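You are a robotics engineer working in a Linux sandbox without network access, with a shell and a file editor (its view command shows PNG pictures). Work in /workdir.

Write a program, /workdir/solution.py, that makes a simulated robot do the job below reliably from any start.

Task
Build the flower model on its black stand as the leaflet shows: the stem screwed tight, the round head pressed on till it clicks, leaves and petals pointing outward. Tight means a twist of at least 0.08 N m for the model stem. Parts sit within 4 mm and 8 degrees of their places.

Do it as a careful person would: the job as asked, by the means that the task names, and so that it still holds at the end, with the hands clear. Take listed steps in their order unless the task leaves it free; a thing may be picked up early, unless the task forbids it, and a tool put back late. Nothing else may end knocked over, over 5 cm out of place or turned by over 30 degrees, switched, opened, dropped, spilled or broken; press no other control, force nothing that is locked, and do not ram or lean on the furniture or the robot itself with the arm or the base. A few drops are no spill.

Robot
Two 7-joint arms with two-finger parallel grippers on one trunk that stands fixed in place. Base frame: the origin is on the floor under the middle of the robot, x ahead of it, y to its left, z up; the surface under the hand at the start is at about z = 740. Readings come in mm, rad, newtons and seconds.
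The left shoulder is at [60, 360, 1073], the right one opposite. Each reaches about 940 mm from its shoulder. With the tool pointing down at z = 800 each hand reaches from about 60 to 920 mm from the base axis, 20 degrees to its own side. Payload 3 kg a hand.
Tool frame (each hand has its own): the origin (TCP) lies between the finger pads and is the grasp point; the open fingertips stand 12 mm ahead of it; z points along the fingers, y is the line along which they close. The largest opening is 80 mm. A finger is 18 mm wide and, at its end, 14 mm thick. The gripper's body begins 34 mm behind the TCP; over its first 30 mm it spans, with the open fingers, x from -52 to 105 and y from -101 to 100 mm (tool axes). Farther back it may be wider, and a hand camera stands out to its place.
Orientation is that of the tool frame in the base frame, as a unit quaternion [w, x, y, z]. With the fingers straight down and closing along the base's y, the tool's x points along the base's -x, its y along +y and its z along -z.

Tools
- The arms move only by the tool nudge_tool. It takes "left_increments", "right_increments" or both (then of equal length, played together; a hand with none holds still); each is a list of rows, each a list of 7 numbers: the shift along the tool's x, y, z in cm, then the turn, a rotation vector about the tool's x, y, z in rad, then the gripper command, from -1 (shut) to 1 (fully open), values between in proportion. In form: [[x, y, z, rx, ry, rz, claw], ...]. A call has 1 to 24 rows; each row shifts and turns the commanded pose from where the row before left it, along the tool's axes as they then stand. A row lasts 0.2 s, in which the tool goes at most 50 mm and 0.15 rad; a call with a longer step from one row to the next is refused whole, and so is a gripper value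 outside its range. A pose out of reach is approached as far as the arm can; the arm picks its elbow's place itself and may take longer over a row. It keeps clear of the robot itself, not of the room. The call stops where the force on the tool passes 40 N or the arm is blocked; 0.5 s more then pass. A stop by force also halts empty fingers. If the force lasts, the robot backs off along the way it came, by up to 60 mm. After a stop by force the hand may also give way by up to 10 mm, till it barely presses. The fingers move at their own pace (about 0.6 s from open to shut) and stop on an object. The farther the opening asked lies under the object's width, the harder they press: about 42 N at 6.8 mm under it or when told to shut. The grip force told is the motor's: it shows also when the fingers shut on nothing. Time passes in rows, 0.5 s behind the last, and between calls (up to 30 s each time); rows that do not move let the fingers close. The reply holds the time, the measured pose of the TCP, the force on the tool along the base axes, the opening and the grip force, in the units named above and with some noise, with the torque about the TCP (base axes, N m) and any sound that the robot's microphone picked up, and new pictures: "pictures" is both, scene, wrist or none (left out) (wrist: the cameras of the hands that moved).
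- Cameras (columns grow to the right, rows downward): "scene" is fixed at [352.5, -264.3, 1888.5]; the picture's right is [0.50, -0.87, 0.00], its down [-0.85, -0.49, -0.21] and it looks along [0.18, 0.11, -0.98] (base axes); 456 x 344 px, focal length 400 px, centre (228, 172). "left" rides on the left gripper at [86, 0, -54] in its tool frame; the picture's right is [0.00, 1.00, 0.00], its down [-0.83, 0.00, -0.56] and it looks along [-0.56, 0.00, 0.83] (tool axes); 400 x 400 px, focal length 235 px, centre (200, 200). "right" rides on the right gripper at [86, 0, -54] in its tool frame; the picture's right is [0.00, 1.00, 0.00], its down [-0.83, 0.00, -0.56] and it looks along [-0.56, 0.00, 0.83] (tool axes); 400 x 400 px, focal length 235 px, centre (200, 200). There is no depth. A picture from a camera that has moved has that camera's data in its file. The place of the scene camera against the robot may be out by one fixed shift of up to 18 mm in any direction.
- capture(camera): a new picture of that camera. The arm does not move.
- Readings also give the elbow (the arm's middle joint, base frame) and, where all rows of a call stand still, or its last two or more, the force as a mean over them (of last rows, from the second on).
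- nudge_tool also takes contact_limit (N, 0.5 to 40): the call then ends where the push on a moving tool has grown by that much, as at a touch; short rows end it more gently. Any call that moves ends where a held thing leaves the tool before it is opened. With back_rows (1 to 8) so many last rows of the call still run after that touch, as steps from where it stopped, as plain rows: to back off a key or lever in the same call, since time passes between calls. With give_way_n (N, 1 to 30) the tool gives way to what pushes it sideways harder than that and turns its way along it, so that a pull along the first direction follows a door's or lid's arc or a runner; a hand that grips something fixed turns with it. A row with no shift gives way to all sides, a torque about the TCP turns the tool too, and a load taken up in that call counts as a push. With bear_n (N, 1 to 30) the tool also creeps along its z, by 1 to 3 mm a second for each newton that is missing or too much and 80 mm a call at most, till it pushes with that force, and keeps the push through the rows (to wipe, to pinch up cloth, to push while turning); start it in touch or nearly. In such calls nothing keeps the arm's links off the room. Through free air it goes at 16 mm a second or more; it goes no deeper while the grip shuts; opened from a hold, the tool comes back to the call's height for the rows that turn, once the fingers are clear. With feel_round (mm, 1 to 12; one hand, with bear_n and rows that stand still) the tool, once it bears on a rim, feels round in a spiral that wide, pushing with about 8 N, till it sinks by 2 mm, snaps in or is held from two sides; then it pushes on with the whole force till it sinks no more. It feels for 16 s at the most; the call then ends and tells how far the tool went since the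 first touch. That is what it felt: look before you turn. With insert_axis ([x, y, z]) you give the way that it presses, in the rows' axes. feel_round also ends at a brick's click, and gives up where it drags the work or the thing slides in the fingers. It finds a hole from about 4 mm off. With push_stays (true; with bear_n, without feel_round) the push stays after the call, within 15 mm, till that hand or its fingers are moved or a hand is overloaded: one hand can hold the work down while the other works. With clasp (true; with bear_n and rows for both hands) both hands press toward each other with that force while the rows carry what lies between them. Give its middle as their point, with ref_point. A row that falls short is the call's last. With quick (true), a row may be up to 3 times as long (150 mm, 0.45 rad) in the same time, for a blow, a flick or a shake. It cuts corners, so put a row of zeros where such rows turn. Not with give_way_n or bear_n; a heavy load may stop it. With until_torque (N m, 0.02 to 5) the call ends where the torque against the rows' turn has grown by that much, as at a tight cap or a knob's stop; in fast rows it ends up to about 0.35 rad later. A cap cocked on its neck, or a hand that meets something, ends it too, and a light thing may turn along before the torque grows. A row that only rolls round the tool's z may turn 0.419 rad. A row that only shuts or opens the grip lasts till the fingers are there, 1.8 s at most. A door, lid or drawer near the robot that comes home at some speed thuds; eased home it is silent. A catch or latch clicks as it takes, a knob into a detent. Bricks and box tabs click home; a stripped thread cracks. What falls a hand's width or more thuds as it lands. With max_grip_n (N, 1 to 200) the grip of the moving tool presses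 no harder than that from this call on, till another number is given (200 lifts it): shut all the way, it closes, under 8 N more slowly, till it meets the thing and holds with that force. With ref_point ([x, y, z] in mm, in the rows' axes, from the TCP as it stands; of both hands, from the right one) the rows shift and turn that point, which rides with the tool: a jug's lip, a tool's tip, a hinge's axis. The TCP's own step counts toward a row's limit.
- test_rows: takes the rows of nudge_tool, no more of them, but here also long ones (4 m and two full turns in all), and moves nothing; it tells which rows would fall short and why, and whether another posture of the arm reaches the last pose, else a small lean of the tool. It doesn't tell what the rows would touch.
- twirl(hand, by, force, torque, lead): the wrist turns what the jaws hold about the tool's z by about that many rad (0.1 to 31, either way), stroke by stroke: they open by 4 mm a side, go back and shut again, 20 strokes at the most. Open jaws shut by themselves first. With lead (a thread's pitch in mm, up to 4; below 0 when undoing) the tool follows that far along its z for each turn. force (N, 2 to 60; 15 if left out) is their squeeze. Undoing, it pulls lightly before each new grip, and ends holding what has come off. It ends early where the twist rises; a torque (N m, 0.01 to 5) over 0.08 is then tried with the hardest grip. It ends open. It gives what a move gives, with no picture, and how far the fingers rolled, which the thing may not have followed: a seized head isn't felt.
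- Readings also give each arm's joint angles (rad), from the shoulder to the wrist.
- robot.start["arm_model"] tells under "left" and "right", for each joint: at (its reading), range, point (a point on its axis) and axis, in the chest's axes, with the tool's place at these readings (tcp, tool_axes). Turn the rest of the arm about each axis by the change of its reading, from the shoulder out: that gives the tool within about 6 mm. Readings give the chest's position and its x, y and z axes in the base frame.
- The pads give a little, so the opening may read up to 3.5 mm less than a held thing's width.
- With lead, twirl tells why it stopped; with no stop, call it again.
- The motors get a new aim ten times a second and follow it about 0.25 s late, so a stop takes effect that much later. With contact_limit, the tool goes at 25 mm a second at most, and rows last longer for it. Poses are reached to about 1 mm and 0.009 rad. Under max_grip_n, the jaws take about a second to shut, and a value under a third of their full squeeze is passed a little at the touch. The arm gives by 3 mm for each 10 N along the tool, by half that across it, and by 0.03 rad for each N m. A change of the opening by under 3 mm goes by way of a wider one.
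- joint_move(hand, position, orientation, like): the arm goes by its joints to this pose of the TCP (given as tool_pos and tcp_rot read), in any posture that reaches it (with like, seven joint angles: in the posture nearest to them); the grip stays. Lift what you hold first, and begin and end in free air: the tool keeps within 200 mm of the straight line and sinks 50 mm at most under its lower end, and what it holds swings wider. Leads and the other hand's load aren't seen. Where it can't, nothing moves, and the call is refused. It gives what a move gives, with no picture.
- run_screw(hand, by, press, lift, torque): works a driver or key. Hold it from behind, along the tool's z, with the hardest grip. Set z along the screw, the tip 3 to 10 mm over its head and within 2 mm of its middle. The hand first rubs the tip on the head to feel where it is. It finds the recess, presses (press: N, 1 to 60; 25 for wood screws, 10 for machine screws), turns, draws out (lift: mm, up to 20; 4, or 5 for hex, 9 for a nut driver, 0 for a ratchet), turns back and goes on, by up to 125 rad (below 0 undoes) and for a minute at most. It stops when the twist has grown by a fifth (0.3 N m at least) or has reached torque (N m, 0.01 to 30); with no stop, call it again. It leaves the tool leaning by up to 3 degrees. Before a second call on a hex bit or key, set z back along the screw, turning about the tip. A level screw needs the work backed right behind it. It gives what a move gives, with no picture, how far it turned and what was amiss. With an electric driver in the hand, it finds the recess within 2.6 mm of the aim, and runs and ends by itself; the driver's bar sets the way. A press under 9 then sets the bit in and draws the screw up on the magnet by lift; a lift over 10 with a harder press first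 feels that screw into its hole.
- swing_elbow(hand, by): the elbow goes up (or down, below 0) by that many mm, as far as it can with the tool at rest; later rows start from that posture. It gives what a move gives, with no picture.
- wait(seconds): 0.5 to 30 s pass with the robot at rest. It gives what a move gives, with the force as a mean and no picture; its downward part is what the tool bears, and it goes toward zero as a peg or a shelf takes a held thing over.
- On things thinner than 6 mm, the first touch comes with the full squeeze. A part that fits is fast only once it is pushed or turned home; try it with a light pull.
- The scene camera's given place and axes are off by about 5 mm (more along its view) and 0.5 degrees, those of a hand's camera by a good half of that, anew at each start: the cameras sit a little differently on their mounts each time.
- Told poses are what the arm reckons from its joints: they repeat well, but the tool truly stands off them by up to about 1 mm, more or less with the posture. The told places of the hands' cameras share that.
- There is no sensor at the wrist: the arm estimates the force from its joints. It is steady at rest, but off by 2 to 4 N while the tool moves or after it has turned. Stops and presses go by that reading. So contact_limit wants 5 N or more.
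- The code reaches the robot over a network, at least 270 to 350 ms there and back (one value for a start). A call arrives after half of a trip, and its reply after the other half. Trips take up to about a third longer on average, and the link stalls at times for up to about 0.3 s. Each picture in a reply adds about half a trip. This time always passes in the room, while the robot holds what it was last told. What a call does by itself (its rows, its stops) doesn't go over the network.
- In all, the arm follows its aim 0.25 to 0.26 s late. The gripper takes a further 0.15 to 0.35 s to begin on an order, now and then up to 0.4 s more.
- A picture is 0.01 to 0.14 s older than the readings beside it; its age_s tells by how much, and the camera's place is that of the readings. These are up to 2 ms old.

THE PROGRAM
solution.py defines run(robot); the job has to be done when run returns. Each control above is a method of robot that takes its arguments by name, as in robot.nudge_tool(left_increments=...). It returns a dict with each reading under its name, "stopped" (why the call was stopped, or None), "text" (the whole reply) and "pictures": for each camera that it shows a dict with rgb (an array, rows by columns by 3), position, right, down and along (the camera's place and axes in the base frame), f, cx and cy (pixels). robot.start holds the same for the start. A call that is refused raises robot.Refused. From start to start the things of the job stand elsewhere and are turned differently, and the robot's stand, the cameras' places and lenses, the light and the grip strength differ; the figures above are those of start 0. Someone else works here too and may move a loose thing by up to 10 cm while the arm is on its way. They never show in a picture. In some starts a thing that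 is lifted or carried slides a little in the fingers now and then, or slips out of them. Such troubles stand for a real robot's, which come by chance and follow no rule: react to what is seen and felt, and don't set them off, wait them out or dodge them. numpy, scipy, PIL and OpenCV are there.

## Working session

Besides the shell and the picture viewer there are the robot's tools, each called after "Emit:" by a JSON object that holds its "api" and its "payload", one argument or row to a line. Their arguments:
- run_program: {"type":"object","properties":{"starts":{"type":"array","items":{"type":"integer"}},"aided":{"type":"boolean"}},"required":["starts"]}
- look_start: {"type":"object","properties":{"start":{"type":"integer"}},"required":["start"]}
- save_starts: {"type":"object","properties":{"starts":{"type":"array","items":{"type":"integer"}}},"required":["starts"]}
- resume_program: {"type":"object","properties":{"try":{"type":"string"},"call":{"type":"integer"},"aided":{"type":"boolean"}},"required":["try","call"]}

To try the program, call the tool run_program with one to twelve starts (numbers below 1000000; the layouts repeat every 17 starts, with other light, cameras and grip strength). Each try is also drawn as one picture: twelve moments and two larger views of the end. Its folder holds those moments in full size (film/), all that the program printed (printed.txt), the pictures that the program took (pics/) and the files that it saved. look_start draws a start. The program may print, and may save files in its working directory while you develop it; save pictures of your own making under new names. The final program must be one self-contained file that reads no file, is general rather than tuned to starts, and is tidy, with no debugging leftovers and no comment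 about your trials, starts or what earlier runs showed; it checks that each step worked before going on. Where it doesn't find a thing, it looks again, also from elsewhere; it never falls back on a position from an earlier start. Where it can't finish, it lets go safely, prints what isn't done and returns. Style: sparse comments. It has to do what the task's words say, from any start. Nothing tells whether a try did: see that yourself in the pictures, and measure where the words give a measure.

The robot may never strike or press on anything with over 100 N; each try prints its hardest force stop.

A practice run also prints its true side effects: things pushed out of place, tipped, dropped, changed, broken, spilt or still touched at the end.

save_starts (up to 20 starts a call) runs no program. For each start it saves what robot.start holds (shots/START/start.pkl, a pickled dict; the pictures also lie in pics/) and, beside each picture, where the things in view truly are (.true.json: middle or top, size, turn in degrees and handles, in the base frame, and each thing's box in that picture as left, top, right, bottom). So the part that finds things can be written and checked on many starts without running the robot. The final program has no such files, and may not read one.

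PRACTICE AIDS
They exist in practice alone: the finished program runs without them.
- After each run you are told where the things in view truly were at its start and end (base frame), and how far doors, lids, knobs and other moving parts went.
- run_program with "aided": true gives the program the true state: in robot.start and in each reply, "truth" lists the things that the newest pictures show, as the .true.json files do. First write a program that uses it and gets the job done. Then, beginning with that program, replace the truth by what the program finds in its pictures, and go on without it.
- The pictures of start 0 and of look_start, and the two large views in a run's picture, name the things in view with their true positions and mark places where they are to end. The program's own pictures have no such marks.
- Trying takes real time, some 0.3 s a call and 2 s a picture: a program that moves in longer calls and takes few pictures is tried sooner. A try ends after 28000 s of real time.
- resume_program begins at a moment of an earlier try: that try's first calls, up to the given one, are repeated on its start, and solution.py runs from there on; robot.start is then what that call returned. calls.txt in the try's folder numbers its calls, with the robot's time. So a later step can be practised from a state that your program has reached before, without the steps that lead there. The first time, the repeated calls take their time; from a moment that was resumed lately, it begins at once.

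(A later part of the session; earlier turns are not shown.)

Emit:
{"api": "run_program", "payload": {
  "starts": [70,71,72,74,77,78,79,80,81,82,83,84]
}}

```text
start 70: the program ran to its end; ended at 1207 s after 674 calls; force stops 0; side effects: none; picture: runs/012_start70/film.png
truly, at the start (base frame, mm): model stand middle [782.0, -17.0, 757.0], turned 0.0 degrees; model leaf middle [846.0, 370.0, 743.0], turned 69.0 degrees; model leaf middle [838.0, 116.0, 743.0], turned 94.0 degrees; sepal ring middle [853.0, -360.0, 766.0], turned 148.0 degrees; seed pod middle [531.0, -193.0, 760.0], turned 154.0 degrees; model petal middle [574.0, 270.0, 753.0], turned -27.0 degrees; model petal middle [505.0, -40.0, 744.0], turned -22.0 degrees; model petal middle [574.0, 406.0, 744.0], turned 73.0 degrees; model petal middle [646.0, 128.0, 753.0], turned -5.0 degrees; model petal middle [738.0, -138.0, 744.0], turned 0.0 degrees; model stamen middle [693.0, -302.0, 787.0], turned -95.0 degrees; model stamen middle [689.0, -346.0, 787.0], turned -95.0 degrees; model stamen middle [685.0, -390.0, 787.0], turned -95.0 degrees; model stamen middle [681.0, -434.0, 787.0], turned -95.0 degrees; model stamen middle [677.0, -477.0, 787.0], turned -95.0 degrees; model stigma middle [445.0, -228.0, 748.0], turned 42.0 degrees
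truly, at the end (base frame, mm): model stand middle [746.0, -29.0, 757.0], turned -1.0 degrees; model leaf middle [838.0, -31.0, 777.0], turned -1.0 degrees; model leaf middle [653.0, -28.0, 777.0], turned 179.0 degrees; sepal ring middle [750.0, -32.0, 850.0], turned 142.0 degrees; seed pod middle [746.0, -29.0, 909.0], turned -169.0 degrees; model petal middle [686.0, 16.0, 911.0], turned 142.0 degrees; model petal middle [771.0, 41.0, 911.0], turned 70.0 degrees; model petal middle [684.0, -71.0, 911.0], turned -146.0 degrees; model petal middle [820.0, -31.0, 911.0], turned -2.0 degrees; model petal middle [767.0, -101.0, 911.0], turned -74.0 degrees; model stamen middle [737.0, -52.0, 919.0], turned -84.0 degrees; model stamen middle [722.0, -28.0, 919.0], turned -14.0 degrees; model stamen middle [765.0, -16.0, 919.0], turned -39.0 degrees; model stamen middle [764.0, -44.0, 919.0], turned -46.0 degrees; model stamen middle [739.0, -7.0, 919.0], turned 36.0 degrees; model stigma middle [746.0, -30.0, 951.0], turned -45.0 degrees
Trouble: the stem does not sit right
The flower model is built.
real 1648 cpu 102

start 71: the program ran to its end; ended at 1080 s after 589 calls; force stops 0; side effects: none; picture: runs/012_start71/film.png
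truly, at the start (base frame, mm): model stand middle [608.0, -135.0, 757.0], turned -97.0 degrees; model leaf middle [740.0, 335.0, 743.0], turned -178.0 degrees; model leaf middle [680.0, 71.0, 743.0], turned -84.0 degrees; sepal ring middle [751.0, -347.0, 750.0], turned 137.0 degrees; seed pod middle [662.0, -560.0, 760.0], turned -133.0 degrees; model petal middle [622.0, 395.0, 744.0], turned -126.0 degrees; model petal middle [817.0, 166.0, 744.0], turned -163.0 degrees; model petal middle [463.0, 164.0, 753.0], turned 5.0 degrees; model petal middle [436.0, -126.0, 744.0], turned 46.0 degrees; model petal middle [440.0, 19.0, 744.0], turned -176.0 degrees; model stamen middle [530.0, -280.0, 787.0], turned -90.0 degrees; model stamen middle [530.0, -324.0, 787.0], turned -90.0 degrees; model stamen middle [530.0, -368.0, 787.0], turned -90.0 degrees; model stamen middle [530.0, -412.0, 787.0], turned -90.0 degrees; model stamen middle [530.0, -456.0, 787.0], turned -90.0 degrees; model stigma middle [457.0, -245.0, 748.0], turned 14.0 degrees
truly, at the end (base frame, mm): model stand middle [608.0, -135.0, 757.0], turned -97.0 degrees; model leaf middle [596.0, -226.0, 777.0], turned -97.0 degrees; model leaf middle [619.0, -43.0, 777.0], turned 83.0 degrees; sepal ring middle [610.0, -139.0, 850.0], turned 119.0 degrees; seed pod middle [608.0, -135.0, 909.0], turned -109.0 degrees; model petal middle [599.0, -209.0, 911.0], turned -97.0 degrees; model petal middle [675.0, -166.0, 911.0], turned -25.0 degrees; model petal middle [571.0, -69.0, 911.0], turned 119.0 degrees; model petal middle [659.0, -80.0, 911.0], turned 47.0 degrees; model petal middle [534.0, -149.0, 911.0], turned -169.0 degrees; model stamen middle [631.0, -130.0, 919.0], turned -104.0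 degrees; model stamen middle [611.0, -111.0, 919.0], turned -30.0 degrees; model stamen middle [619.0, -155.0, 919.0], turned -81.0 degrees; model stamen middle [592.0, -152.0, 919.0], turned 35.0 degrees; model stamen middle [586.0, -125.0, 919.0], turned -111.0 degrees; model stigma middle [608.0, -135.0, 951.0], turned -14.0 degrees
The flower model is built.
real 1473 cpu 119

start 72: the program ran to its end; ended at 1192 s after 688 calls; force stops 0; side effects: none; picture: runs/012_start72/film.png
truly, at the start (base frame, mm): model stand middle [695.0, -12.0, 757.0], turned -174.0 degrees; model leaf middle [819.0, 327.0, 743.0], turned -26.0 degrees; model leaf middle [440.0, -57.0, 743.0], turned 159.0 degrees; sepal ring middle [716.0, -297.0, 766.0], turned 40.0 degrees; seed pod middle [824.0, -263.0, 760.0], turned 177.0 degrees; model petal middle [571.0, 333.0, 753.0], turned -92.0 degrees; model petal middle [623.0, 245.0, 780.0], turned 0.0 degrees; model petal middle [411.0, 67.0, 744.0], turned 107.0 degrees; model petal middle [795.0, 139.0, 744.0], turned -54.0 degrees; model petal middle [801.0, -149.0, 744.0], turned -91.0 degrees; model stamen middle [577.0, -281.0, 787.0], turned -92.0 degrees; model stamen middle [575.0, -325.0, 787.0], turned -92.0 degrees; model stamen middle [574.0, -369.0, 787.0], turned -92.0 degrees; model stamen middle [573.0, -413.0, 787.0], turned -92.0 degrees; model stamen middle [572.0, -457.0, 787.0], turned -92.0 degrees; model stigma middle [458.0, -325.0, 748.0], turned -98.0 degrees
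truly, at the end (base frame, mm): model stand middle [695.0, -12.0, 757.0], turned -174.0 degrees; model leaf middle [603.0, -22.0, 777.0], turned -174.0 degrees; model leaf middle [787.0, -2.0, 777.0], turned 6.0 degrees; sepal ring middle [691.0, -15.0, 850.0], turned 42.0 degrees; seed pod middle [695.0, -12.0, 909.0], turned 156.0 degrees; model petal middle [679.0, -85.0, 911.0], turned -102.0 degrees; model petal middle [620.0, -20.0, 911.0], turned -174.0 degrees; model petal middle [665.0, 57.0, 911.0], turned 114.0 degrees; model petal middle [750.0, 38.0, 911.0], turned 42.0 degrees; model petal middle [759.0, -49.0, 911.0], turned -30.0 degrees; model stamen middle [700.0, 11.0, 919.0], turned -11.0 degrees; model stamen middle [675.0, 0.0, 919.0], turned -145.0 degrees; model stamen middle [704.0, -33.0, 919.0], turned -57.0 degrees; model stamen middle [677.0, -27.0, 919.0], turned -19.0 degrees; model stamen middle [718.0, -9.0, 919.0], turned -92.0 degrees; model stigma middle [695.0, -12.0, 951.0], turned 1.0 degrees
Trouble: the left arm was stopped: stopped (left hand): the held thing left the tool; the commanded pose is now the measured one
Trouble: the right arm was stopped: stopped (right hand): the held thing left the tool; the commanded pose is now the measured one
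The flower model is built.
real 1636 cpu 116

start 74: the program ran to its end; ended at 1606 s after 864 calls; force stops 0; side effects: none; picture: runs/012_start74/film.png
truly, at the start (base frame, mm): model stand middle [783.0, -168.0, 757.0], turned 2.0 degrees; model leaf middle [465.0, 137.0, 743.0], turned -93.0 degrees; model leaf middle [859.0, 163.0, 743.0], turned 89.0 degrees; sepal ring middle [829.0, -322.0, 756.0], turned 170.0 degrees; seed pod middle [723.0, -548.0, 778.0], turned 171.0 degrees; model petal middle [857.0, 316.0, 744.0], turned -83.0 degrees; model petal middle [790.0, 1.0, 744.0], turned -85.0 degrees; model petal middle [606.0, -121.0, 744.0], turned -75.0 degrees; model petal middle [539.0, 325.0, 744.0], turned -117.0 degrees; model petal middle [485.0, -24.0, 744.0], turned -133.0 degrees; model stamen middle [632.0, -324.0, 787.0], turned -77.0 degrees; model stamen middle [641.0, -367.0, 787.0], turned -77.0 degrees; model stamen middle [651.0, -410.0, 787.0], turned -77.0 degrees; model stamen middle [660.0, -453.0, 787.0], turned -77.0 degrees; model stamen middle [670.0, -496.0, 787.0], turned -77.0 degrees; model stigma middle [563.0, -208.0, 748.0], turned -92.0 degrees
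truly, at the end (base frame, mm): model stand middle [783.0, -168.0, 757.0], turned 1.0 degrees; model leaf middle [876.0, -165.0, 777.0], turned 1.0 degrees; model leaf middle [691.0, -170.0, 777.0], turned -179.0 degrees; sepal ring middle [787.0, -165.0, 850.0], turned -141.0 degrees; seed pod middle [784.0, -168.0, 909.0], turned -145.0 degrees; model petal middle [724.0, -214.0, 911.0], turned -142.0 degrees; model petal middle [804.0, -96.0, 911.0], turned 74.0 degrees; model petal middle [858.0, -165.0, 911.0], turned 2.0 degrees; model petal middle [809.0, -238.0, 911.0], turned -70.0 degrees; model petal middle [721.0, -126.0, 911.0], turned 146.0 degrees; model stamen middle [775.0, -145.0, 919.0], turned -100.0 degrees; model stamen middle [803.0, -181.0, 919.0], turned -52.0 degrees; model stamen middle [777.0, -190.0, 919.0], turned -128.0 degrees; model stamen middle [760.0, -168.0, 919.0], turned 28.0 degrees; model stamen middle [802.0, -153.0, 919.0], turned -66.0 degrees; model stigma middle [783.0, -168.0, 951.0], turned 46.0 degrees
Trouble: the leaf has shifted in the fingers
Trouble: the leaf is not seen in the fingers
Trouble: the leaf is not seen in the fingers
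Trouble: the leaf is not seen in the fingers
Trouble: the right arm was stopped: stopped (right hand): the held thing left the tool; the commanded pose is now the measured one
The flower model is built.
real 2184 cpu 146

start 77: the program ran to its end; ended at 1131 s after 638 calls; force stops 0; side effects: none; picture: runs/012_start77/film.png
truly, at the start (base frame, mm): model stand middle [576.0, -54.0, 757.0], turned 69.0 degrees; model leaf middle [734.0, 376.0, 743.0], turned -87.0 degrees; model leaf middle [699.0, 210.0, 751.0], turned 172.0 degrees; sepal ring middle [722.0, -275.0, 759.0], turned 40.0 degrees; seed pod middle [753.0, -173.0, 760.0], turned -3.0 degrees; model petal middle [383.0, 378.0, 744.0], turned -1.0 degrees; model petal middle [545.0, 442.0, 744.0], turned -92.0 degrees; model petal middle [443.0, 0.0, 744.0], turned -94.0 degrees; model petal middle [504.0, 230.0, 753.0], turned -20.0 degrees; model petal middle [725.0, 86.0, 744.0], turned 6.0 degrees; model stamen middle [536.0, -281.0, 787.0], turned -90.0 degrees; model stamen middle [536.0, -325.0, 787.0], turned -90.0 degrees; model stamen middle [536.0, -369.0, 787.0], turned -90.0 degrees; model stamen middle [536.0, -413.0, 787.0], turned -90.0 degrees; model stamen middle [536.0, -457.0, 787.0], turned -90.0 degrees; model stigma middle [481.0, -530.0, 748.0], turned 4.0 degrees
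truly, at the end (base frame, mm): model stand middle [576.0, -54.0, 757.0], turned 69.0 degrees; model leaf middle [544.0, -140.0, 777.0], turned -111.0 degrees; model leaf middle [609.0, 33.0, 777.0], turned 69.0 degrees; sepal ring middle [575.0, -58.0, 850.0], turned 70.0 degrees; seed pod middle [576.0, -54.0, 909.0], turned 31.0 degrees; model petal middle [596.0, -126.0, 911.0], turned -75.0 degrees; model petal middle [518.0, -7.0, 911.0], turned 141.0 degrees; model petal middle [651.0, -57.0, 911.0], turned -3.0 degrees; model petal middle [603.0, 16.0, 911.0], turned 69.0 degrees; model petal middle [514.0, -95.0, 911.0], turned -147.0 degrees; model stamen middle [596.0, -41.0, 919.0], turned -88.0 degrees; model stamen middle [568.0, -76.0, 919.0], turned -97.0 degrees; model stamen middle [553.0, -53.0, 919.0], turned -19.0 degrees; model stamen middle [595.0, -68.0, 919.0], turned -21.0 degrees; model stamen middle [570.0, -31.0, 919.0], turned 29.0 degrees; model stigma middle [576.0, -55.0, 951.0], turned 168.0 degrees
Trouble: the left arm finds no clear way
The flower model is built.
real 1601 cpu 115

start 78: the program ran to its end; ended at 905 s after 500 calls; force stops 0; side effects: none; picture: runs/012_start78/film.png
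truly, at the start (base frame, mm): model stand middle [642.0, -124.0, 757.0], turned -94.0 degrees; model leaf middle [809.0, 352.0, 743.0], turned 113.0 degrees; model leaf middle [721.0, 203.0, 771.0], turned 2.0 degrees; sepal ring middle [453.0, -165.0, 748.0], turned 170.0 degrees; seed pod middle [726.0, -419.0, 760.0], turned -95.0 degrees; model petal middle [580.0, 349.0, 753.0], turned -130.0 degrees; model petal middle [449.0, -41.0, 744.0], turned 40.0 degrees; model petal middle [596.0, 159.0, 780.0], turned 2.0 degrees; model petal middle [435.0, 126.0, 744.0], turned -55.0 degrees; model petal middle [643.0, 82.0, 753.0], turned 82.0 degrees; model stamen middle [530.0, -280.0, 787.0], turned -90.0 degrees; model stamen middle [530.0, -324.0, 787.0], turned -90.0 degrees; model stamen middle [529.0, -368.0, 787.0], turned -90.0 degrees; model stamen middle [529.0, -412.0, 787.0], turned -90.0 degrees; model stamen middle [529.0, -456.0, 787.0], turned -90.0 degrees; model stigma middle [382.0, -286.0, 748.0], turned 3.0 degrees
truly, at the end (base frame, mm): model stand middle [642.0, -124.0, 757.0], turned -94.0 degrees; model leaf middle [637.0, -216.0, 777.0], turned -94.0 degrees; model leaf middle [648.0, -31.0, 777.0], turned 86.0 degrees; sepal ring middle [453.0, -165.0, 748.0], turned 170.0 degrees; seed pod middle [726.0, -419.0, 760.0], turned -95.0 degrees; model petal middle [580.0, 349.0, 753.0], turned -130.0 degrees; model petal middle [449.0, -41.0, 744.0], turned 40.0 degrees; model petal middle [595.0, 159.0, 780.0], turned 1.0 degrees; model petal middle [435.0, 126.0, 744.0], turned -55.0 degrees; model petal middle [643.0, 82.0, 753.0], turned 82.0 degrees; model stamen middle [530.0, -280.0, 787.0], turned -90.0 degrees; model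 stamen middle [530.0, -324.0, 787.0], turned -90.0 degrees; model stamen middle [529.0, -368.0, 787.0], turned -90.0 degrees; model stamen middle [529.0, -412.0, 787.0], turned -90.0 degrees; model stamen middle [529.0, -456.0, 787.0], turned -90.0 degrees; model stigma middle [382.0, -286.0, 748.0], turned 3.0 degrees
Trouble: the hands find no way to fit the stem
Trouble: the hands find no way to fit the stem
Trouble: the hands find no way to fit the stem
Trouble: the hands find no way to fit the stem
Trouble: the hands find no way to fit the stem
Trouble: the hands find no way to fit the stem
Trouble: the hands find no way to fit the stem
Trouble: the hands find no way to fit the stem
Trouble: the hands find no way to fit the stem
Trouble: the hands find no way to fit the stem
Trouble: the hands find no way to fit the stem
Trouble: the hands find no way to fit the stem
Not done: 1 x stem not fitted, 1 x sepal not fitted, 1 x head not fitted, 1 x pod not fitted, 5 x petal not fitted, 5 x stamen not fitted, 1 x stigma not fitted, the stem is not screwed tight
real 1003 cpu 113

start 79: the program ran to its end; ended at 1088 s after 600 calls; force stops 0; side effects: none; picture: runs/012_start79/film.png
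truly, at the start (base frame, mm): model stand middle [666.0, -120.0, 757.0], turned 14.0 degrees; model leaf middle [805.0, 253.0, 743.0], turned 165.0 degrees; model leaf middle [515.0, 68.0, 743.0], turned -31.0 degrees; sepal ring middle [719.0, -347.0, 766.0], turned -69.0 degrees; seed pod middle [540.0, -548.0, 760.0], turned 61.0 degrees; model petal middle [688.0, 403.0, 744.0], turned 25.0 degrees; model petal middle [523.0, 380.0, 753.0], turned -94.0 degrees; model petal middle [749.0, 44.0, 744.0], turned 1.0 degrees; model petal middle [646.0, 23.0, 744.0], turned -172.0 degrees; model stamen middle [594.0, -299.0, 787.0], turned -79.0 degrees; model stamen middle [602.0, -342.0, 787.0], turned -79.0 degrees; model stamen middle [610.0, -385.0, 787.0], turned -79.0 degrees; model stamen middle [618.0, -429.0, 787.0], turned -79.0 degrees; model stamen middle [626.0, -472.0, 787.0], turned -79.0 degrees; model stigma middle [355.0, -515.0, 748.0], turned 134.0 degrees; model stem middle [815.0, -238.0, 779.0], turned 153.0 degrees
truly, at the end (base frame, mm): model stand middle [666.0, -120.0, 757.0], turned 14.0 degrees; model leaf middle [576.0, -143.0, 777.0], turned -166.0 degrees; model leaf middle [756.0, -97.0, 777.0], turned 14.0 degrees; sepal ring middle [663.0, -116.0, 850.0], turned -58.0 degrees; seed pod middle [666.0, -120.0, 909.0], turned 5.0 degrees; model petal middle [618.0, -178.0, 911.0], turned -130.0 degrees; model petal middle [597.0, -92.0, 911.0], turned 158.0 degrees; model petal middle [706.0, -183.0, 911.0], turned -58.0 degrees; model petal middle [739.0, -102.0, 911.0], turned 14.0 degrees; model petal middle [671.0, -46.0, 911.0], turned 86.0 degrees; model stamen middle [644.0, -126.0, 919.0], turned -12.0 degrees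; model stamen middle [665.0, -144.0, 919.0], turned -78.0 degrees; model stamen middle [682.0, -102.0, 919.0], turned -67.0 degrees; model stamen middle [654.0, -100.0, 919.0], turned -69.0 degrees; model stamen middle [688.0, -129.0, 919.0], turned -42.0 degrees; model stigma middle [665.0, -120.0, 951.0], turned 153.0 degrees
The flower model is built.
real 1531 cpu 112

start 80: the program ran to its end; ended at 1386 s after 742 calls; force stops 0; side effects: none; picture: runs/012_start80/film.png
truly, at the start (base frame, mm): model stand middle [591.0, -52.0, 757.0], turned -95.0 degrees; model leaf middle [751.0, 413.0, 743.0], turned 22.0 degrees; model leaf middle [696.0, 234.0, 751.0], turned 125.0 degrees; sepal ring middle [603.0, -346.0, 766.0], turned 122.0 degrees; seed pod middle [752.0, -377.0, 760.0], turned 127.0 degrees; model petal middle [444.0, 185.0, 744.0], turned 143.0 degrees; model petal middle [463.0, -141.0, 744.0], turned -100.0 degrees; model petal middle [417.0, -14.0, 744.0], turned -77.0 degrees; model petal middle [732.0, 74.0, 744.0], turned -93.0 degrees; model stamen middle [482.0, -310.0, 787.0], turned -79.0 degrees; model stamen middle [490.0, -353.0, 787.0], turned -79.0 degrees; model stamen middle [499.0, -396.0, 787.0], turned -79.0 degrees; model stamen middle [508.0, -439.0, 787.0], turned -79.0 degrees; model stamen middle [516.0, -482.0, 787.0], turned -79.0 degrees; model stigma middle [618.0, -197.0, 748.0], turned -106.0 degrees; model stem middle [693.0, -50.0, 794.0], turned -105.0 degrees
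truly, at the end (base frame, mm): model stand middle [591.0, -52.0, 757.0], turned -95.0 degrees; model leaf middle [583.0, -144.0, 777.0], turned -95.0 degrees; model leaf middle [599.0, 40.0, 777.0], turned 85.0 degrees; sepal ring middle [588.0, -56.0, 850.0], turned 49.0 degrees; seed pod middle [591.0, -52.0, 909.0], turned 136.0 degrees; model petal middle [584.0, -127.0, 911.0], turned -95.0 degrees; model petal middle [518.0, -69.0, 911.0], turned -167.0 degrees; model petal middle [659.0, -82.0, 911.0], turned -23.0 degrees; model petal middle [640.0, 4.0, 911.0], turned 49.0 degrees; model petal middle [553.0, 12.0, 911.0], turned 121.0 degrees; model stamen middle [593.0, -28.0, 919.0], turned 82.0 degrees; model stamen middle [614.0, -47.0, 919.0], turned -89.0 degrees; model stamen middle [569.0, -43.0, 919.0], turned -82.0 degrees; model stamen middle [576.0, -70.0, 919.0], turned 50.0 degrees; model stamen middle [603.0, -72.0, 919.0], turned 25.0 degrees; model stigma middle [591.0, -52.0, 951.0], turned 148.0 degrees
Trouble: the sepal is not where it was
Trouble: the right hand did not arrive: stopped in row 5 (right hand): the held thing left the tool; the commanded pose is now the measured one
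The flower model is built.
real 1925 cpu 166

start 81: the program ran to its end; ended at 991 s after 521 calls; force stops 0; side effects: none; picture: runs/012_start81/film.png
truly, at the start (base frame, mm): model stand middle [628.0, -57.0, 757.0], turned -180.0 degrees; model leaf middle [876.0, 361.0, 743.0], turned -114.0 degrees; model leaf middle [783.0, 21.0, 743.0], turned 78.0 degrees; sepal ring middle [825.0, -150.0, 761.0], turned -163.0 degrees; seed pod middle [702.0, -198.0, 778.0], turned 88.0 degrees; model petal middle [737.0, 380.0, 753.0], turned -146.0 degrees; model petal middle [679.0, 277.0, 780.0], turned 2.0 degrees; model petal middle [537.0, 81.0, 744.0], turned -75.0 degrees; model petal middle [685.0, 53.0, 744.0], turned 177.0 degrees; model petal middle [903.0, 212.0, 744.0], turned 11.0 degrees; model stamen middle [642.0, -162.0, 787.0], turned -94.0 degrees; model stamen middle [639.0, -206.0, 787.0], turned -94.0 degrees; model stamen middle [636.0, -250.0, 787.0], turned -94.0 degrees; model stamen middle [632.0, -294.0, 787.0], turned -94.0 degrees; model stamen middle [629.0, -338.0, 787.0], turned -94.0 degrees; model stigma middle [753.0, -611.0, 748.0], turned 44.0 degrees
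truly, at the end (base frame, mm): model stand middle [628.0, -57.0, 757.0], turned -180.0 degrees; model leaf middle [536.0, -58.0, 777.0], turned -180.0 degrees; model leaf middle [721.0, -57.0, 777.0], turned 0.0 degrees; sepal ring middle [825.0, -150.0, 761.0], turned -163.0 degrees; seed pod middle [394.0, -110.0, 760.0], turned 161.0 degrees; model petal middle [737.0, 380.0, 753.0], turned -146.0 degrees; model petal middle [679.0, 277.0, 780.0], turned 2.0 degrees; model petal middle [537.0, 81.0, 744.0], turned -75.0 degrees; model petal middle [380.0, 25.0, 744.0], turned 60.0 degrees; model petal middle [903.0, 212.0, 744.0], turned 11.0 degrees; model stamen middle [642.0, -162.0, 787.0], turned -94.0 degrees; model stamen middle [639.0, -206.0, 787.0], turned -94.0 degrees; model stamen middle [636.0, -250.0, 787.0], turned -94.0 degrees; model stamen middle [632.0, -294.0, 787.0], turned -94.0 degrees; model stamen middle [629.0, -338.0, 787.0], turned -94.0 degrees; model stigma middle [753.0, -611.0, 748.0], turned 44.0 degrees
Trouble: the hands find no way to fit the sepal
Trouble: the hands find no way to fit the sepal
Trouble: the hands find no way to fit the sepal
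Trouble: the hands find no way to fit the sepal
Trouble: the hands find no way to fit the sepal
Trouble: the hands find no way to fit the sepal
Trouble: the hands find no way to fit the sepal
Trouble: the hands find no way to fit the sepal
Trouble: the hands find no way to fit the sepal
Trouble: the hands find no way to fit the sepal
Not done: 1 x sepal not fitted, 1 x head not fitted, 1 x pod not fitted, 5 x petal not fitted, 5 x stamen not fitted, 1 x stigma not fitted
real 1147 cpu 86

start 82: the program ran to its end; ended at 1490 s after 755 calls; force stops 0; side effects: none; picture: runs/012_start82/film.png
truly, at the start (base frame, mm): model stand middle [519.0, -47.0, 757.0], turned 30.0 degrees; model leaf middle [709.0, 358.0, 743.0], turned -92.0 degrees; model leaf middle [329.0, 23.0, 743.0], turned 121.0 degrees; sepal ring middle [761.0, -339.0, 752.0], turned 107.0 degrees; seed pod middle [477.0, -274.0, 760.0], turned -55.0 degrees; model petal middle [521.0, 334.0, 744.0], turned -132.0 degrees; model petal middle [734.0, 154.0, 744.0], turned -107.0 degrees; model petal middle [573.0, 175.0, 780.0], turned 0.0 degrees; model petal middle [573.0, 105.0, 780.0], turned 0.0 degrees; model petal middle [771.0, -50.0, 744.0], turned -53.0 degrees; model stamen middle [553.0, -296.0, 787.0], turned -92.0 degrees; model stamen middle [551.0, -340.0, 787.0], turned -92.0 degrees; model stamen middle [549.0, -384.0, 787.0], turned -92.0 degrees; model stamen middle [547.0, -428.0, 787.0], turned -92.0 degrees; model stamen middle [545.0, -472.0, 787.0], turned -92.0 degrees; model stigma middle [687.0, -208.0, 748.0], turned 131.0 degrees
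truly, at the end (base frame, mm): model stand middle [519.0, -47.0, 757.0], turned 30.0 degrees; model leaf middle [439.0, -94.0, 777.0], turned -150.0 degrees; model leaf middle [599.0, -1.0, 777.0], turned 30.0 degrees; sepal ring middle [524.0, -48.0, 850.0], turned 172.0 degrees; seed pod middle [519.0, -47.0, 909.0], turned -131.0 degrees; model petal middle [585.0, -3.0, 908.0], turned 22.0 degrees; model petal middle [380.0, 145.0, 744.0], turned 0.0 degrees; model petal middle [513.0, 27.0, 911.0], turned 95.0 degrees; model petal middle [568.0, -104.0, 911.0], turned -49.0 degrees; model petal middle [446.0, -30.0, 911.0], turned 167.0 degrees; model stamen middle [553.0, -296.0, 787.0], turned -92.0 degrees; model stamen middle [551.0, -339.0, 787.0], turned -92.0 degrees; model stamen middle [549.0, -383.0, 787.0], turned -92.0 degrees; model stamen middle [547.0, -427.0, 787.0], turned -92.0 degrees; model stamen middle [545.0, -471.0, 787.0], turned -92.0 degrees; model stigma middle [687.0, -208.0, 748.0], turned 131.0 degrees
Trouble: the left arm finds no clear way
Trouble: the left arm finds no clear way
Trouble: the left arm finds no clear way
Trouble: the left arm finds no clear way
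Trouble: the left hand did not arrive: out of reach
Not done: 2 x petal not fitted, 5 x stamen not fitted, 1 x stigma not fitted
real 1876 cpu 192

start 83: the program ran to its end; ended at 1174 s after 652 calls; force stops 0; side effects: none; picture: runs/012_start83/film.png
truly, at the start (base frame, mm): model stand middle [592.0, -58.0, 757.0], turned 6.0 degrees; model leaf middle [596.0, 408.0, 743.0], turned 137.0 degrees; sepal ring middle [726.0, -319.0, 759.0], turned -103.0 degrees; seed pod middle [686.0, -466.0, 778.0], turned -17.0 degrees; model petal middle [754.0, 346.0, 744.0], turned 106.0 degrees; model petal middle [773.0, 209.0, 744.0], turned 26.0 degrees; model petal middle [748.0, 67.0, 744.0], turned -77.0 degrees; model petal middle [774.0, -121.0, 744.0], turned -16.0 degrees; model petal middle [392.0, -110.0, 744.0], turned 71.0 degrees; model stamen middle [537.0, -286.0, 787.0], turned -87.0 degrees; model stamen middle [539.0, -329.0, 787.0], turned -87.0 degrees; model stamen middle [542.0, -373.0, 787.0], turned -87.0 degrees; model stamen middle [544.0, -417.0, 787.0], turned -87.0 degrees; model stamen middle [546.0, -461.0, 787.0], turned -87.0 degrees; model stigma middle [379.0, -436.0, 748.0], turned 7.0 degrees; model stem middle [539.0, -219.0, 794.0], turned -164.0 degrees
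truly, at the end (base frame, mm): model stand middle [592.0, -58.0, 757.0], turned 6.0 degrees; model leaf middle [684.0, -48.0, 777.0], turned 6.0 degrees; model leaf middle [500.0, -68.0, 777.0], turned -174.0 degrees; sepal ring middle [596.0, -55.0, 850.0], turned -138.0 degrees; seed pod middle [592.0, -58.0, 909.0], turned 14.0 degrees; model petal middle [622.0, -127.0, 911.0], turned -67.0 degrees; model petal middle [536.0, -108.0, 911.0], turned -139.0 degrees; model petal middle [667.0, -51.0, 911.0], turned 5.0 degrees; model petal middle [528.0, -20.0, 911.0], turned 149.0 degrees; model petal middle [608.0, 15.0, 911.0], turned 77.0 degrees; model stamen middle [610.0, -43.0, 919.0], turned -83.0 degrees; model stamen middle [569.0, -60.0, 919.0], turned -38.0 degrees; model stamen middle [613.0, -71.0, 919.0], turned -83.0 degrees; model stamen middle [583.0, -37.0, 919.0], turned 28.0 degrees; model stamen middle [587.0, -81.0, 919.0], turned -30.0 degrees; model stigma middle [592.0, -59.0, 951.0], turned 16.0 degrees
Trouble: the right hand does not hold the part as it should
The flower model is built.
real 1582 cpu 111

start 84: the program ran to its end; ended at 1294 s after 720 calls; force stops 1, the hardest at 43 N; side effects: none; picture: runs/012_start84/film.png
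truly, at the start (base frame, mm): model stand middle [521.0, -20.0, 757.0], turned 6.0 degrees; model leaf middle [839.0, 249.0, 743.0], turned 18.0 degrees; model leaf middle [692.0, 133.0, 745.0], turned -102.0 degrees; sepal ring middle [734.0, -386.0, 752.0], turned 66.0 degrees; seed pod middle [720.0, -233.0, 760.0], turned 2.0 degrees; model petal middle [522.0, 422.0, 744.0], turned 5.0 degrees; model petal middle [349.0, 6.0, 744.0], turned -30.0 degrees; model petal middle [573.0, 175.0, 780.0], turned 0.0 degrees; model petal middle [716.0, -14.0, 744.0], turned -41.0 degrees; model petal middle [579.0, -175.0, 744.0], turned 124.0 degrees; model stamen middle [530.0, -280.0, 787.0], turned -90.0 degrees; model stamen middle [530.0, -324.0, 787.0], turned -90.0 degrees; model stamen middle [530.0, -368.0, 787.0], turned -90.0 degrees; model stamen middle [530.0, -412.0, 787.0], turned -90.0 degrees; model stamen middle [530.0, -456.0, 787.0], turned -90.0 degrees; model stigma middle [792.0, -553.0, 748.0], turned -90.0 degrees
truly, at the end (base frame, mm): model stand middle [520.0, -20.0, 757.0], turned 5.0 degrees; model leaf middle [613.0, -12.0, 777.0], turned 5.0 degrees; model leaf middle [547.0, -174.0, 765.0], turned -58.0 degrees; sepal ring middle [523.0, -17.0, 850.0], turned -128.0 degrees; model petal middle [522.0, 422.0, 744.0], turned 5.0 degrees; model petal middle [384.0, 145.0, 744.0], turned -178.0 degrees; model petal middle [537.0, 53.0, 911.0], turned 78.0 degrees; model petal middle [716.0, -14.0, 744.0], turned -41.0 degrees; model stamen middle [529.0, -280.0, 787.0], turned -90.0 degrees; model stamen middle [529.0, -324.0, 787.0], turned -90.0 degrees; model stamen middle [529.0, -368.0, 787.0], turned -90.0 degrees; model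 stamen middle [529.0, -412.0, 787.0], turned -90.0 degrees; model stamen middle [529.0, -456.0, 787.0], turned -90.0 degrees; model stigma middle [792.0, -553.0, 748.0], turned -90.0 degrees; model stem middle [521.0, -20.0, 818.0], turned 22.0 degrees; flower head middle [521.0, -20.0, 886.0], turned -138.0 degrees
Trouble: the petal is not seen in the fingers
Trouble: the left hand did not arrive: stopped in row 2 (left hand): the force on the tool passed its limit at 43 N (the readings are from after the stop); the commanded pose is now the measured one
Trouble: the left hand did not arrive: stopped in row 2 (left hand): the force on the tool changed by as much as was asked; the commanded pose now lies on the row's line, as far along as the tool got
Trouble: the left hand did not arrive: stopped in row 2 (left hand): the force on the tool changed by as much as was asked; the commanded pose now lies on the row's line, as far along as the tool got
Trouble: the left hand did not arrive: stopped in row 2 (left hand): the force on the tool changed by as much as was asked; the commanded pose now lies on the row's line, as far along as the tool got
Trouble: the left hand did not arrive: stopped in row 2 (left hand): the held thing left the tool; the commanded pose is now the measured one
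Trouble: the hands find no way to fit the leaf
Trouble: the hands find no way to fit the leaf
Trouble: the hands find no way to fit the leaf
Trouble: the hands find no way to fit the leaf
Trouble: the hands find no way to fit the leaf
Not done: 1 x leaf not fitted, 1 x sepal not fitted, 3 x petal not fitted, 5 x stamen not fitted, 1 x stigma not fitted
real 1725 cpu 118
```

```bash
cd /workdir && ls && wc -l src/*.py && cat dev/t.sh dev/n.sh && cat tmp/run_dev.py && cat dev/rec.py && cat dev/lib.py
```

```text
dev
notes.txt
old
pics
runs
shots
solution.py
src
start0
tmp
  192 src/a_geom.py
   75 src/b_shapes.py
  281 src/c_vision.py
  256 src/d_find.py
  156 src/e_arms.py
  152 src/f_robot.py
  223 src/g_plan.py
  141 src/h_survey.py
  410 src/i_build.py
 1886 total
#!/bin/bash
# t.sh run [lines before] [max troubles]
/workdir/dev/n.sh $1 | grep -m ${3:-3} -B ${2:-4} TROUBLE
#!/bin/bash
# n.sh run from to
grep -v '^left_\|^right_\|^chest\|^time' /workdir/runs/$1/notes.txt | sed 's/  */ /g; s/\[ /[/g; s/\(left\|right\) joints allow[^]]*]//' | awk -v a=${2:-0} -v b=${3:-9999} '$1+0>=a && $1+0<=b' | cut -c1-230
def run(robot):
    robot=Rec(robot); d=Builder(robot); t=time.time()
    try: d.build(); d.finish()
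    except Exception: print(traceback.format_exc()[-700:])
    robot.save(); print('real %.0f cpu %.0f'%(time.time()-t,time.process_time()))
import pickle, time, traceback
np.set_printoptions(precision=2, suppress=True, linewidth=200)
def _w(t):
    with open('notes.txt','a') as f: f.write(t+'\n')
class Rec:
    def __init__(s, robot):
        s._r = robot; s.start = robot.start; s.Refused = robot.Refused; s.log = [('start', {}, robot.start)]; s.states = []
    def __getattr__(s, name):
        def f(**k):
            try: r = getattr(s._r, name)(**k)
            except s.Refused as e:
                s.log.append((name, k, str(e))); _w('%d REFUSED %s %s'%(len(s.log) - 1, name, e)); raise
            s.log.append((name, k, r))
            if r.get('stopped'): _w('%d STOP %s'%(len(s.log) - 1, r['stopped'][:200]))
            if r.get('heard'): _w('%d SOUND %s'%(len(s.log) - 1, r['heard']))
            return r
        return f
    def save(s): pickle.dump(s.log, open('log.pkl', 'wb')); pickle.dump(s.states, open('states.pkl', 'wb'))
def state_of(d):
    S=[s for _,_,ss in STEPS for s in ss]
    f=lambda L:[(b.kind,b.T.tolist(),b.hand,b.base.kind if b.base else None,next((i for i,s in enumerate(S) if s is b.seat),None),b.grip and (b.grip.T.tolist(),*map(float,b.grip[1:]))) for b in L]
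    return dict(fixtures=f(d.fixtures),loose=f(d.loose),built=f(d.built),held=f(d.held.values()),wall=float(d.wall),tight=getattr(d,'tight',False),openings={h:float(x) for h,x in d.openings.items()},lenses={h:(l.gain.tolist(),l.T.tolist()) for h,l in d.lenses.items()})
def restore(d,S):
    seats=[s for _,_,ss in STEPS for s in ss]
    def f(L):
        o=[]
        for k,T,h,*m in L:
            b=Body(k,np.array(T),hand=h); o.append(b)
            if m:
                b.base=next((x for x in o if x.kind==m[0]),None); b.seat=None if m[1] is None else seats[m[1]]; b.grip=m[2] and Grip(np.array(m[2][0]),*m[2][1:])
        return o
    d.fixtures,d.loose,d.built=f(S['fixtures']),f(S['loose']),f(S['built']); d.held={b.hand:b for b in f(S['held'])}; d.wall=S['wall']; d.openings=dict(S['openings']); d.tight=S.get('tight',False)
    for h,(g,T) in S['lenses'].items(): d.lenses[h].gain=np.float32(g); d.lenses[h].T=np.array(T)
def note(d,*what):
    n=len(d.robot.log)-1; text=' '.join('%.2f'%w if isinstance(w,(float,np.floating)) else str(w) for w in what)
    d.robot.states.append((n,text,state_of(d))); _w('%d %.0fs %s'%(n,d.reply['time'],text))
def brief(r):
    return ' / '.join(l for l in r['text'].split('\n') if not l.startswith(('left_','right_','time','chest')))[:300]
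import sys; sys.path.insert(0,'/workdir/dev')
from u import *
for f in sorted('src/'+x for x in os.listdir('/workdir/src') if x.endswith('.py')):
    exec(compile(open('/workdir/'+f).read(),f,'exec'))
def tools_of(r):
    return {h:pose(r[h+'_tool_pos'],Rotation.from_quat(np.roll(r[h+'_tcp_rot'],-1)).as_matrix()) for h in HANDS},{h:r[h+'_gripper_width'] for h in HANDS}
def overlay(view,bodies,others=(),size=400,centre=None,rad=None,reach=2,gam=.65,plainonly=False):
    b=bodies[0]; c=carry(b.at(view.tools),b.mesh.middle) if centre is None else centre
    Xc=carry(inv(view.camera()),c); uv=view.pixels(Xc); k=size/2/((rad or b.mesh.radius*1.05)*view.f/Xc[2])
    M=np.array([[-k,0,size/2+k*uv[0]],[0,-k,size/2+k*uv[1]]])
    im=cv2.warpAffine((255*(view.raw/255.)**gam).astype(np.uint8),M,(size,size),flags=cv2.INTER_CUBIC)
    if plainonly: return im
    D={x:Drawn(x,view) for x in list(bodies)+[o for o in others if o not in bodies]+view.hands()}
    for x in bodies:
        e,t,p,n,col=D[x].outline(view,[d for y,d in D.items() if y is not x],2.0)
        if not len(e): continue
        off,pl=find_edges(view.rgb(),p,n,col,reach)
        for q,o,w in zip(p@M[:,:2].T+M[:,2],off,pl):
            cv2.circle(im,tuple((q*16).astype(int).tolist()),16,(0,0,255) if w<.3 else (0,255,255) if abs(o)<.5 else (255,255,0) if abs(o)<1 else (255,0,0),-1,cv2.LINE_AA,4)
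    return im
def balance0(raws):
    X=np.log(np.vstack([r[10:260:4,::4].reshape(-1,3) for r in raws])+1.0)
    c=X[:,[0,2]]-X[:,1:2]
    ok=(norm(c)<0.35)&(X[:,1]>np.percentile(X[:,1],35))
    return np.float32(130/np.exp(np.median(X[ok],0)))
def logviews(run):
    L=pickle.load(open(f'/workdir/runs/{run}/log.pkl','rb')); lens={h:Lens() for h in HANDS+('scene',)}; V=[]
    for i,(n,k,r) in enumerate(L):
        if isinstance(r,str): continue
        if 'left_tool_pos' in r: tw=tools_of(r)
        for c,p in (r.get('pictures') or {}).items():
            if c in HANDS: v=View(p,lens[c],*tw,c); v.i=i; V.append(v)
    for h in HANDS: lens[h].gain=balance0([v.raw for v in V if v.hand==h][:6])
    return L,V,lens
NAMES={'model stand':'stand','model leaf':'leaf','sepal ring':'sepal','seed pod':'pod','model petal':'petal','model stamen':'stamen','model stigma':'stigma','model stem':'stem','flower head':'head'}
def desc(b): return '%s(%.0f,%.0f,%.0f y%.0f t%.0f m%.2f/%d)'%(b.kind,*b.middle(),yaw_of(b.T)/DEG,tilt_of(b.T)/DEG,b.match,len(b.tally))
def drawall(v,B,k=1.0):
    im=cv2.resize(np.clip(v.rgb()*1.3,0,255).astype(np.uint8),None,fx=k,fy=k,interpolation=cv2.INTER_CUBIC)
    H=[Drawn(b,v) for b in v.hands()]
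    for b in B:
        for q in Drawn(b,v).outline(v,H,3)[2]: cv2.circle(im,tuple((((q+.5)*k-.5)*16).astype(int).tolist()),10,(0,255,255),-1,cv2.LINE_AA,4)
    return im[::-1,::-1]
def errs(B,truth):
    o=[]
    for t in truth:
        k=NAMES.get(t['name']); c=[b for b in B if b.kind==k]
        if c: b=min(c,key=lambda b:norm(b.middle()-t['centre'])); o.append('%s %.0f %.0f %.0f'%(k,*(b.middle()-t['centre'])))
    return ' | '.join(o)
exec(open('/workdir/dev/rec.py').read())
class NoRobot:
    class Refused(Exception): pass
    def __init__(s,start): s.start=start; s.log=[0]; s.states=[]
def offline(run,text='calibrated',cls=None,n=None):
    L=pickle.load(open(f'/workdir/runs/{run}/log.pkl','rb')); S=pickle.load(open(f'/workdir/runs/{run}/states.pkl','rb'))
    m,_,st=[s for s in S if s[0]<=n][-1] if n else [s for s in S if s[1].startswith(text)][0]
    d=(cls or Surveyor)(NoRobot(L[0][2])); restore(d,st); d.V={}; d.L=L
    for i,(nm,k,r) in enumerate(L):
        if isinstance(r,str): continue
        if 'left_tool_pos' in r:
            tw=tools_of(r)
            if i<=m: d.read(r)
        for c,p in (r.get('pictures') or {}).items():
            if c in HANDS: d.V[i if i else -HANDS.index(c)]=View(p,d.lenses[c],*tw,c)
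    return d
```

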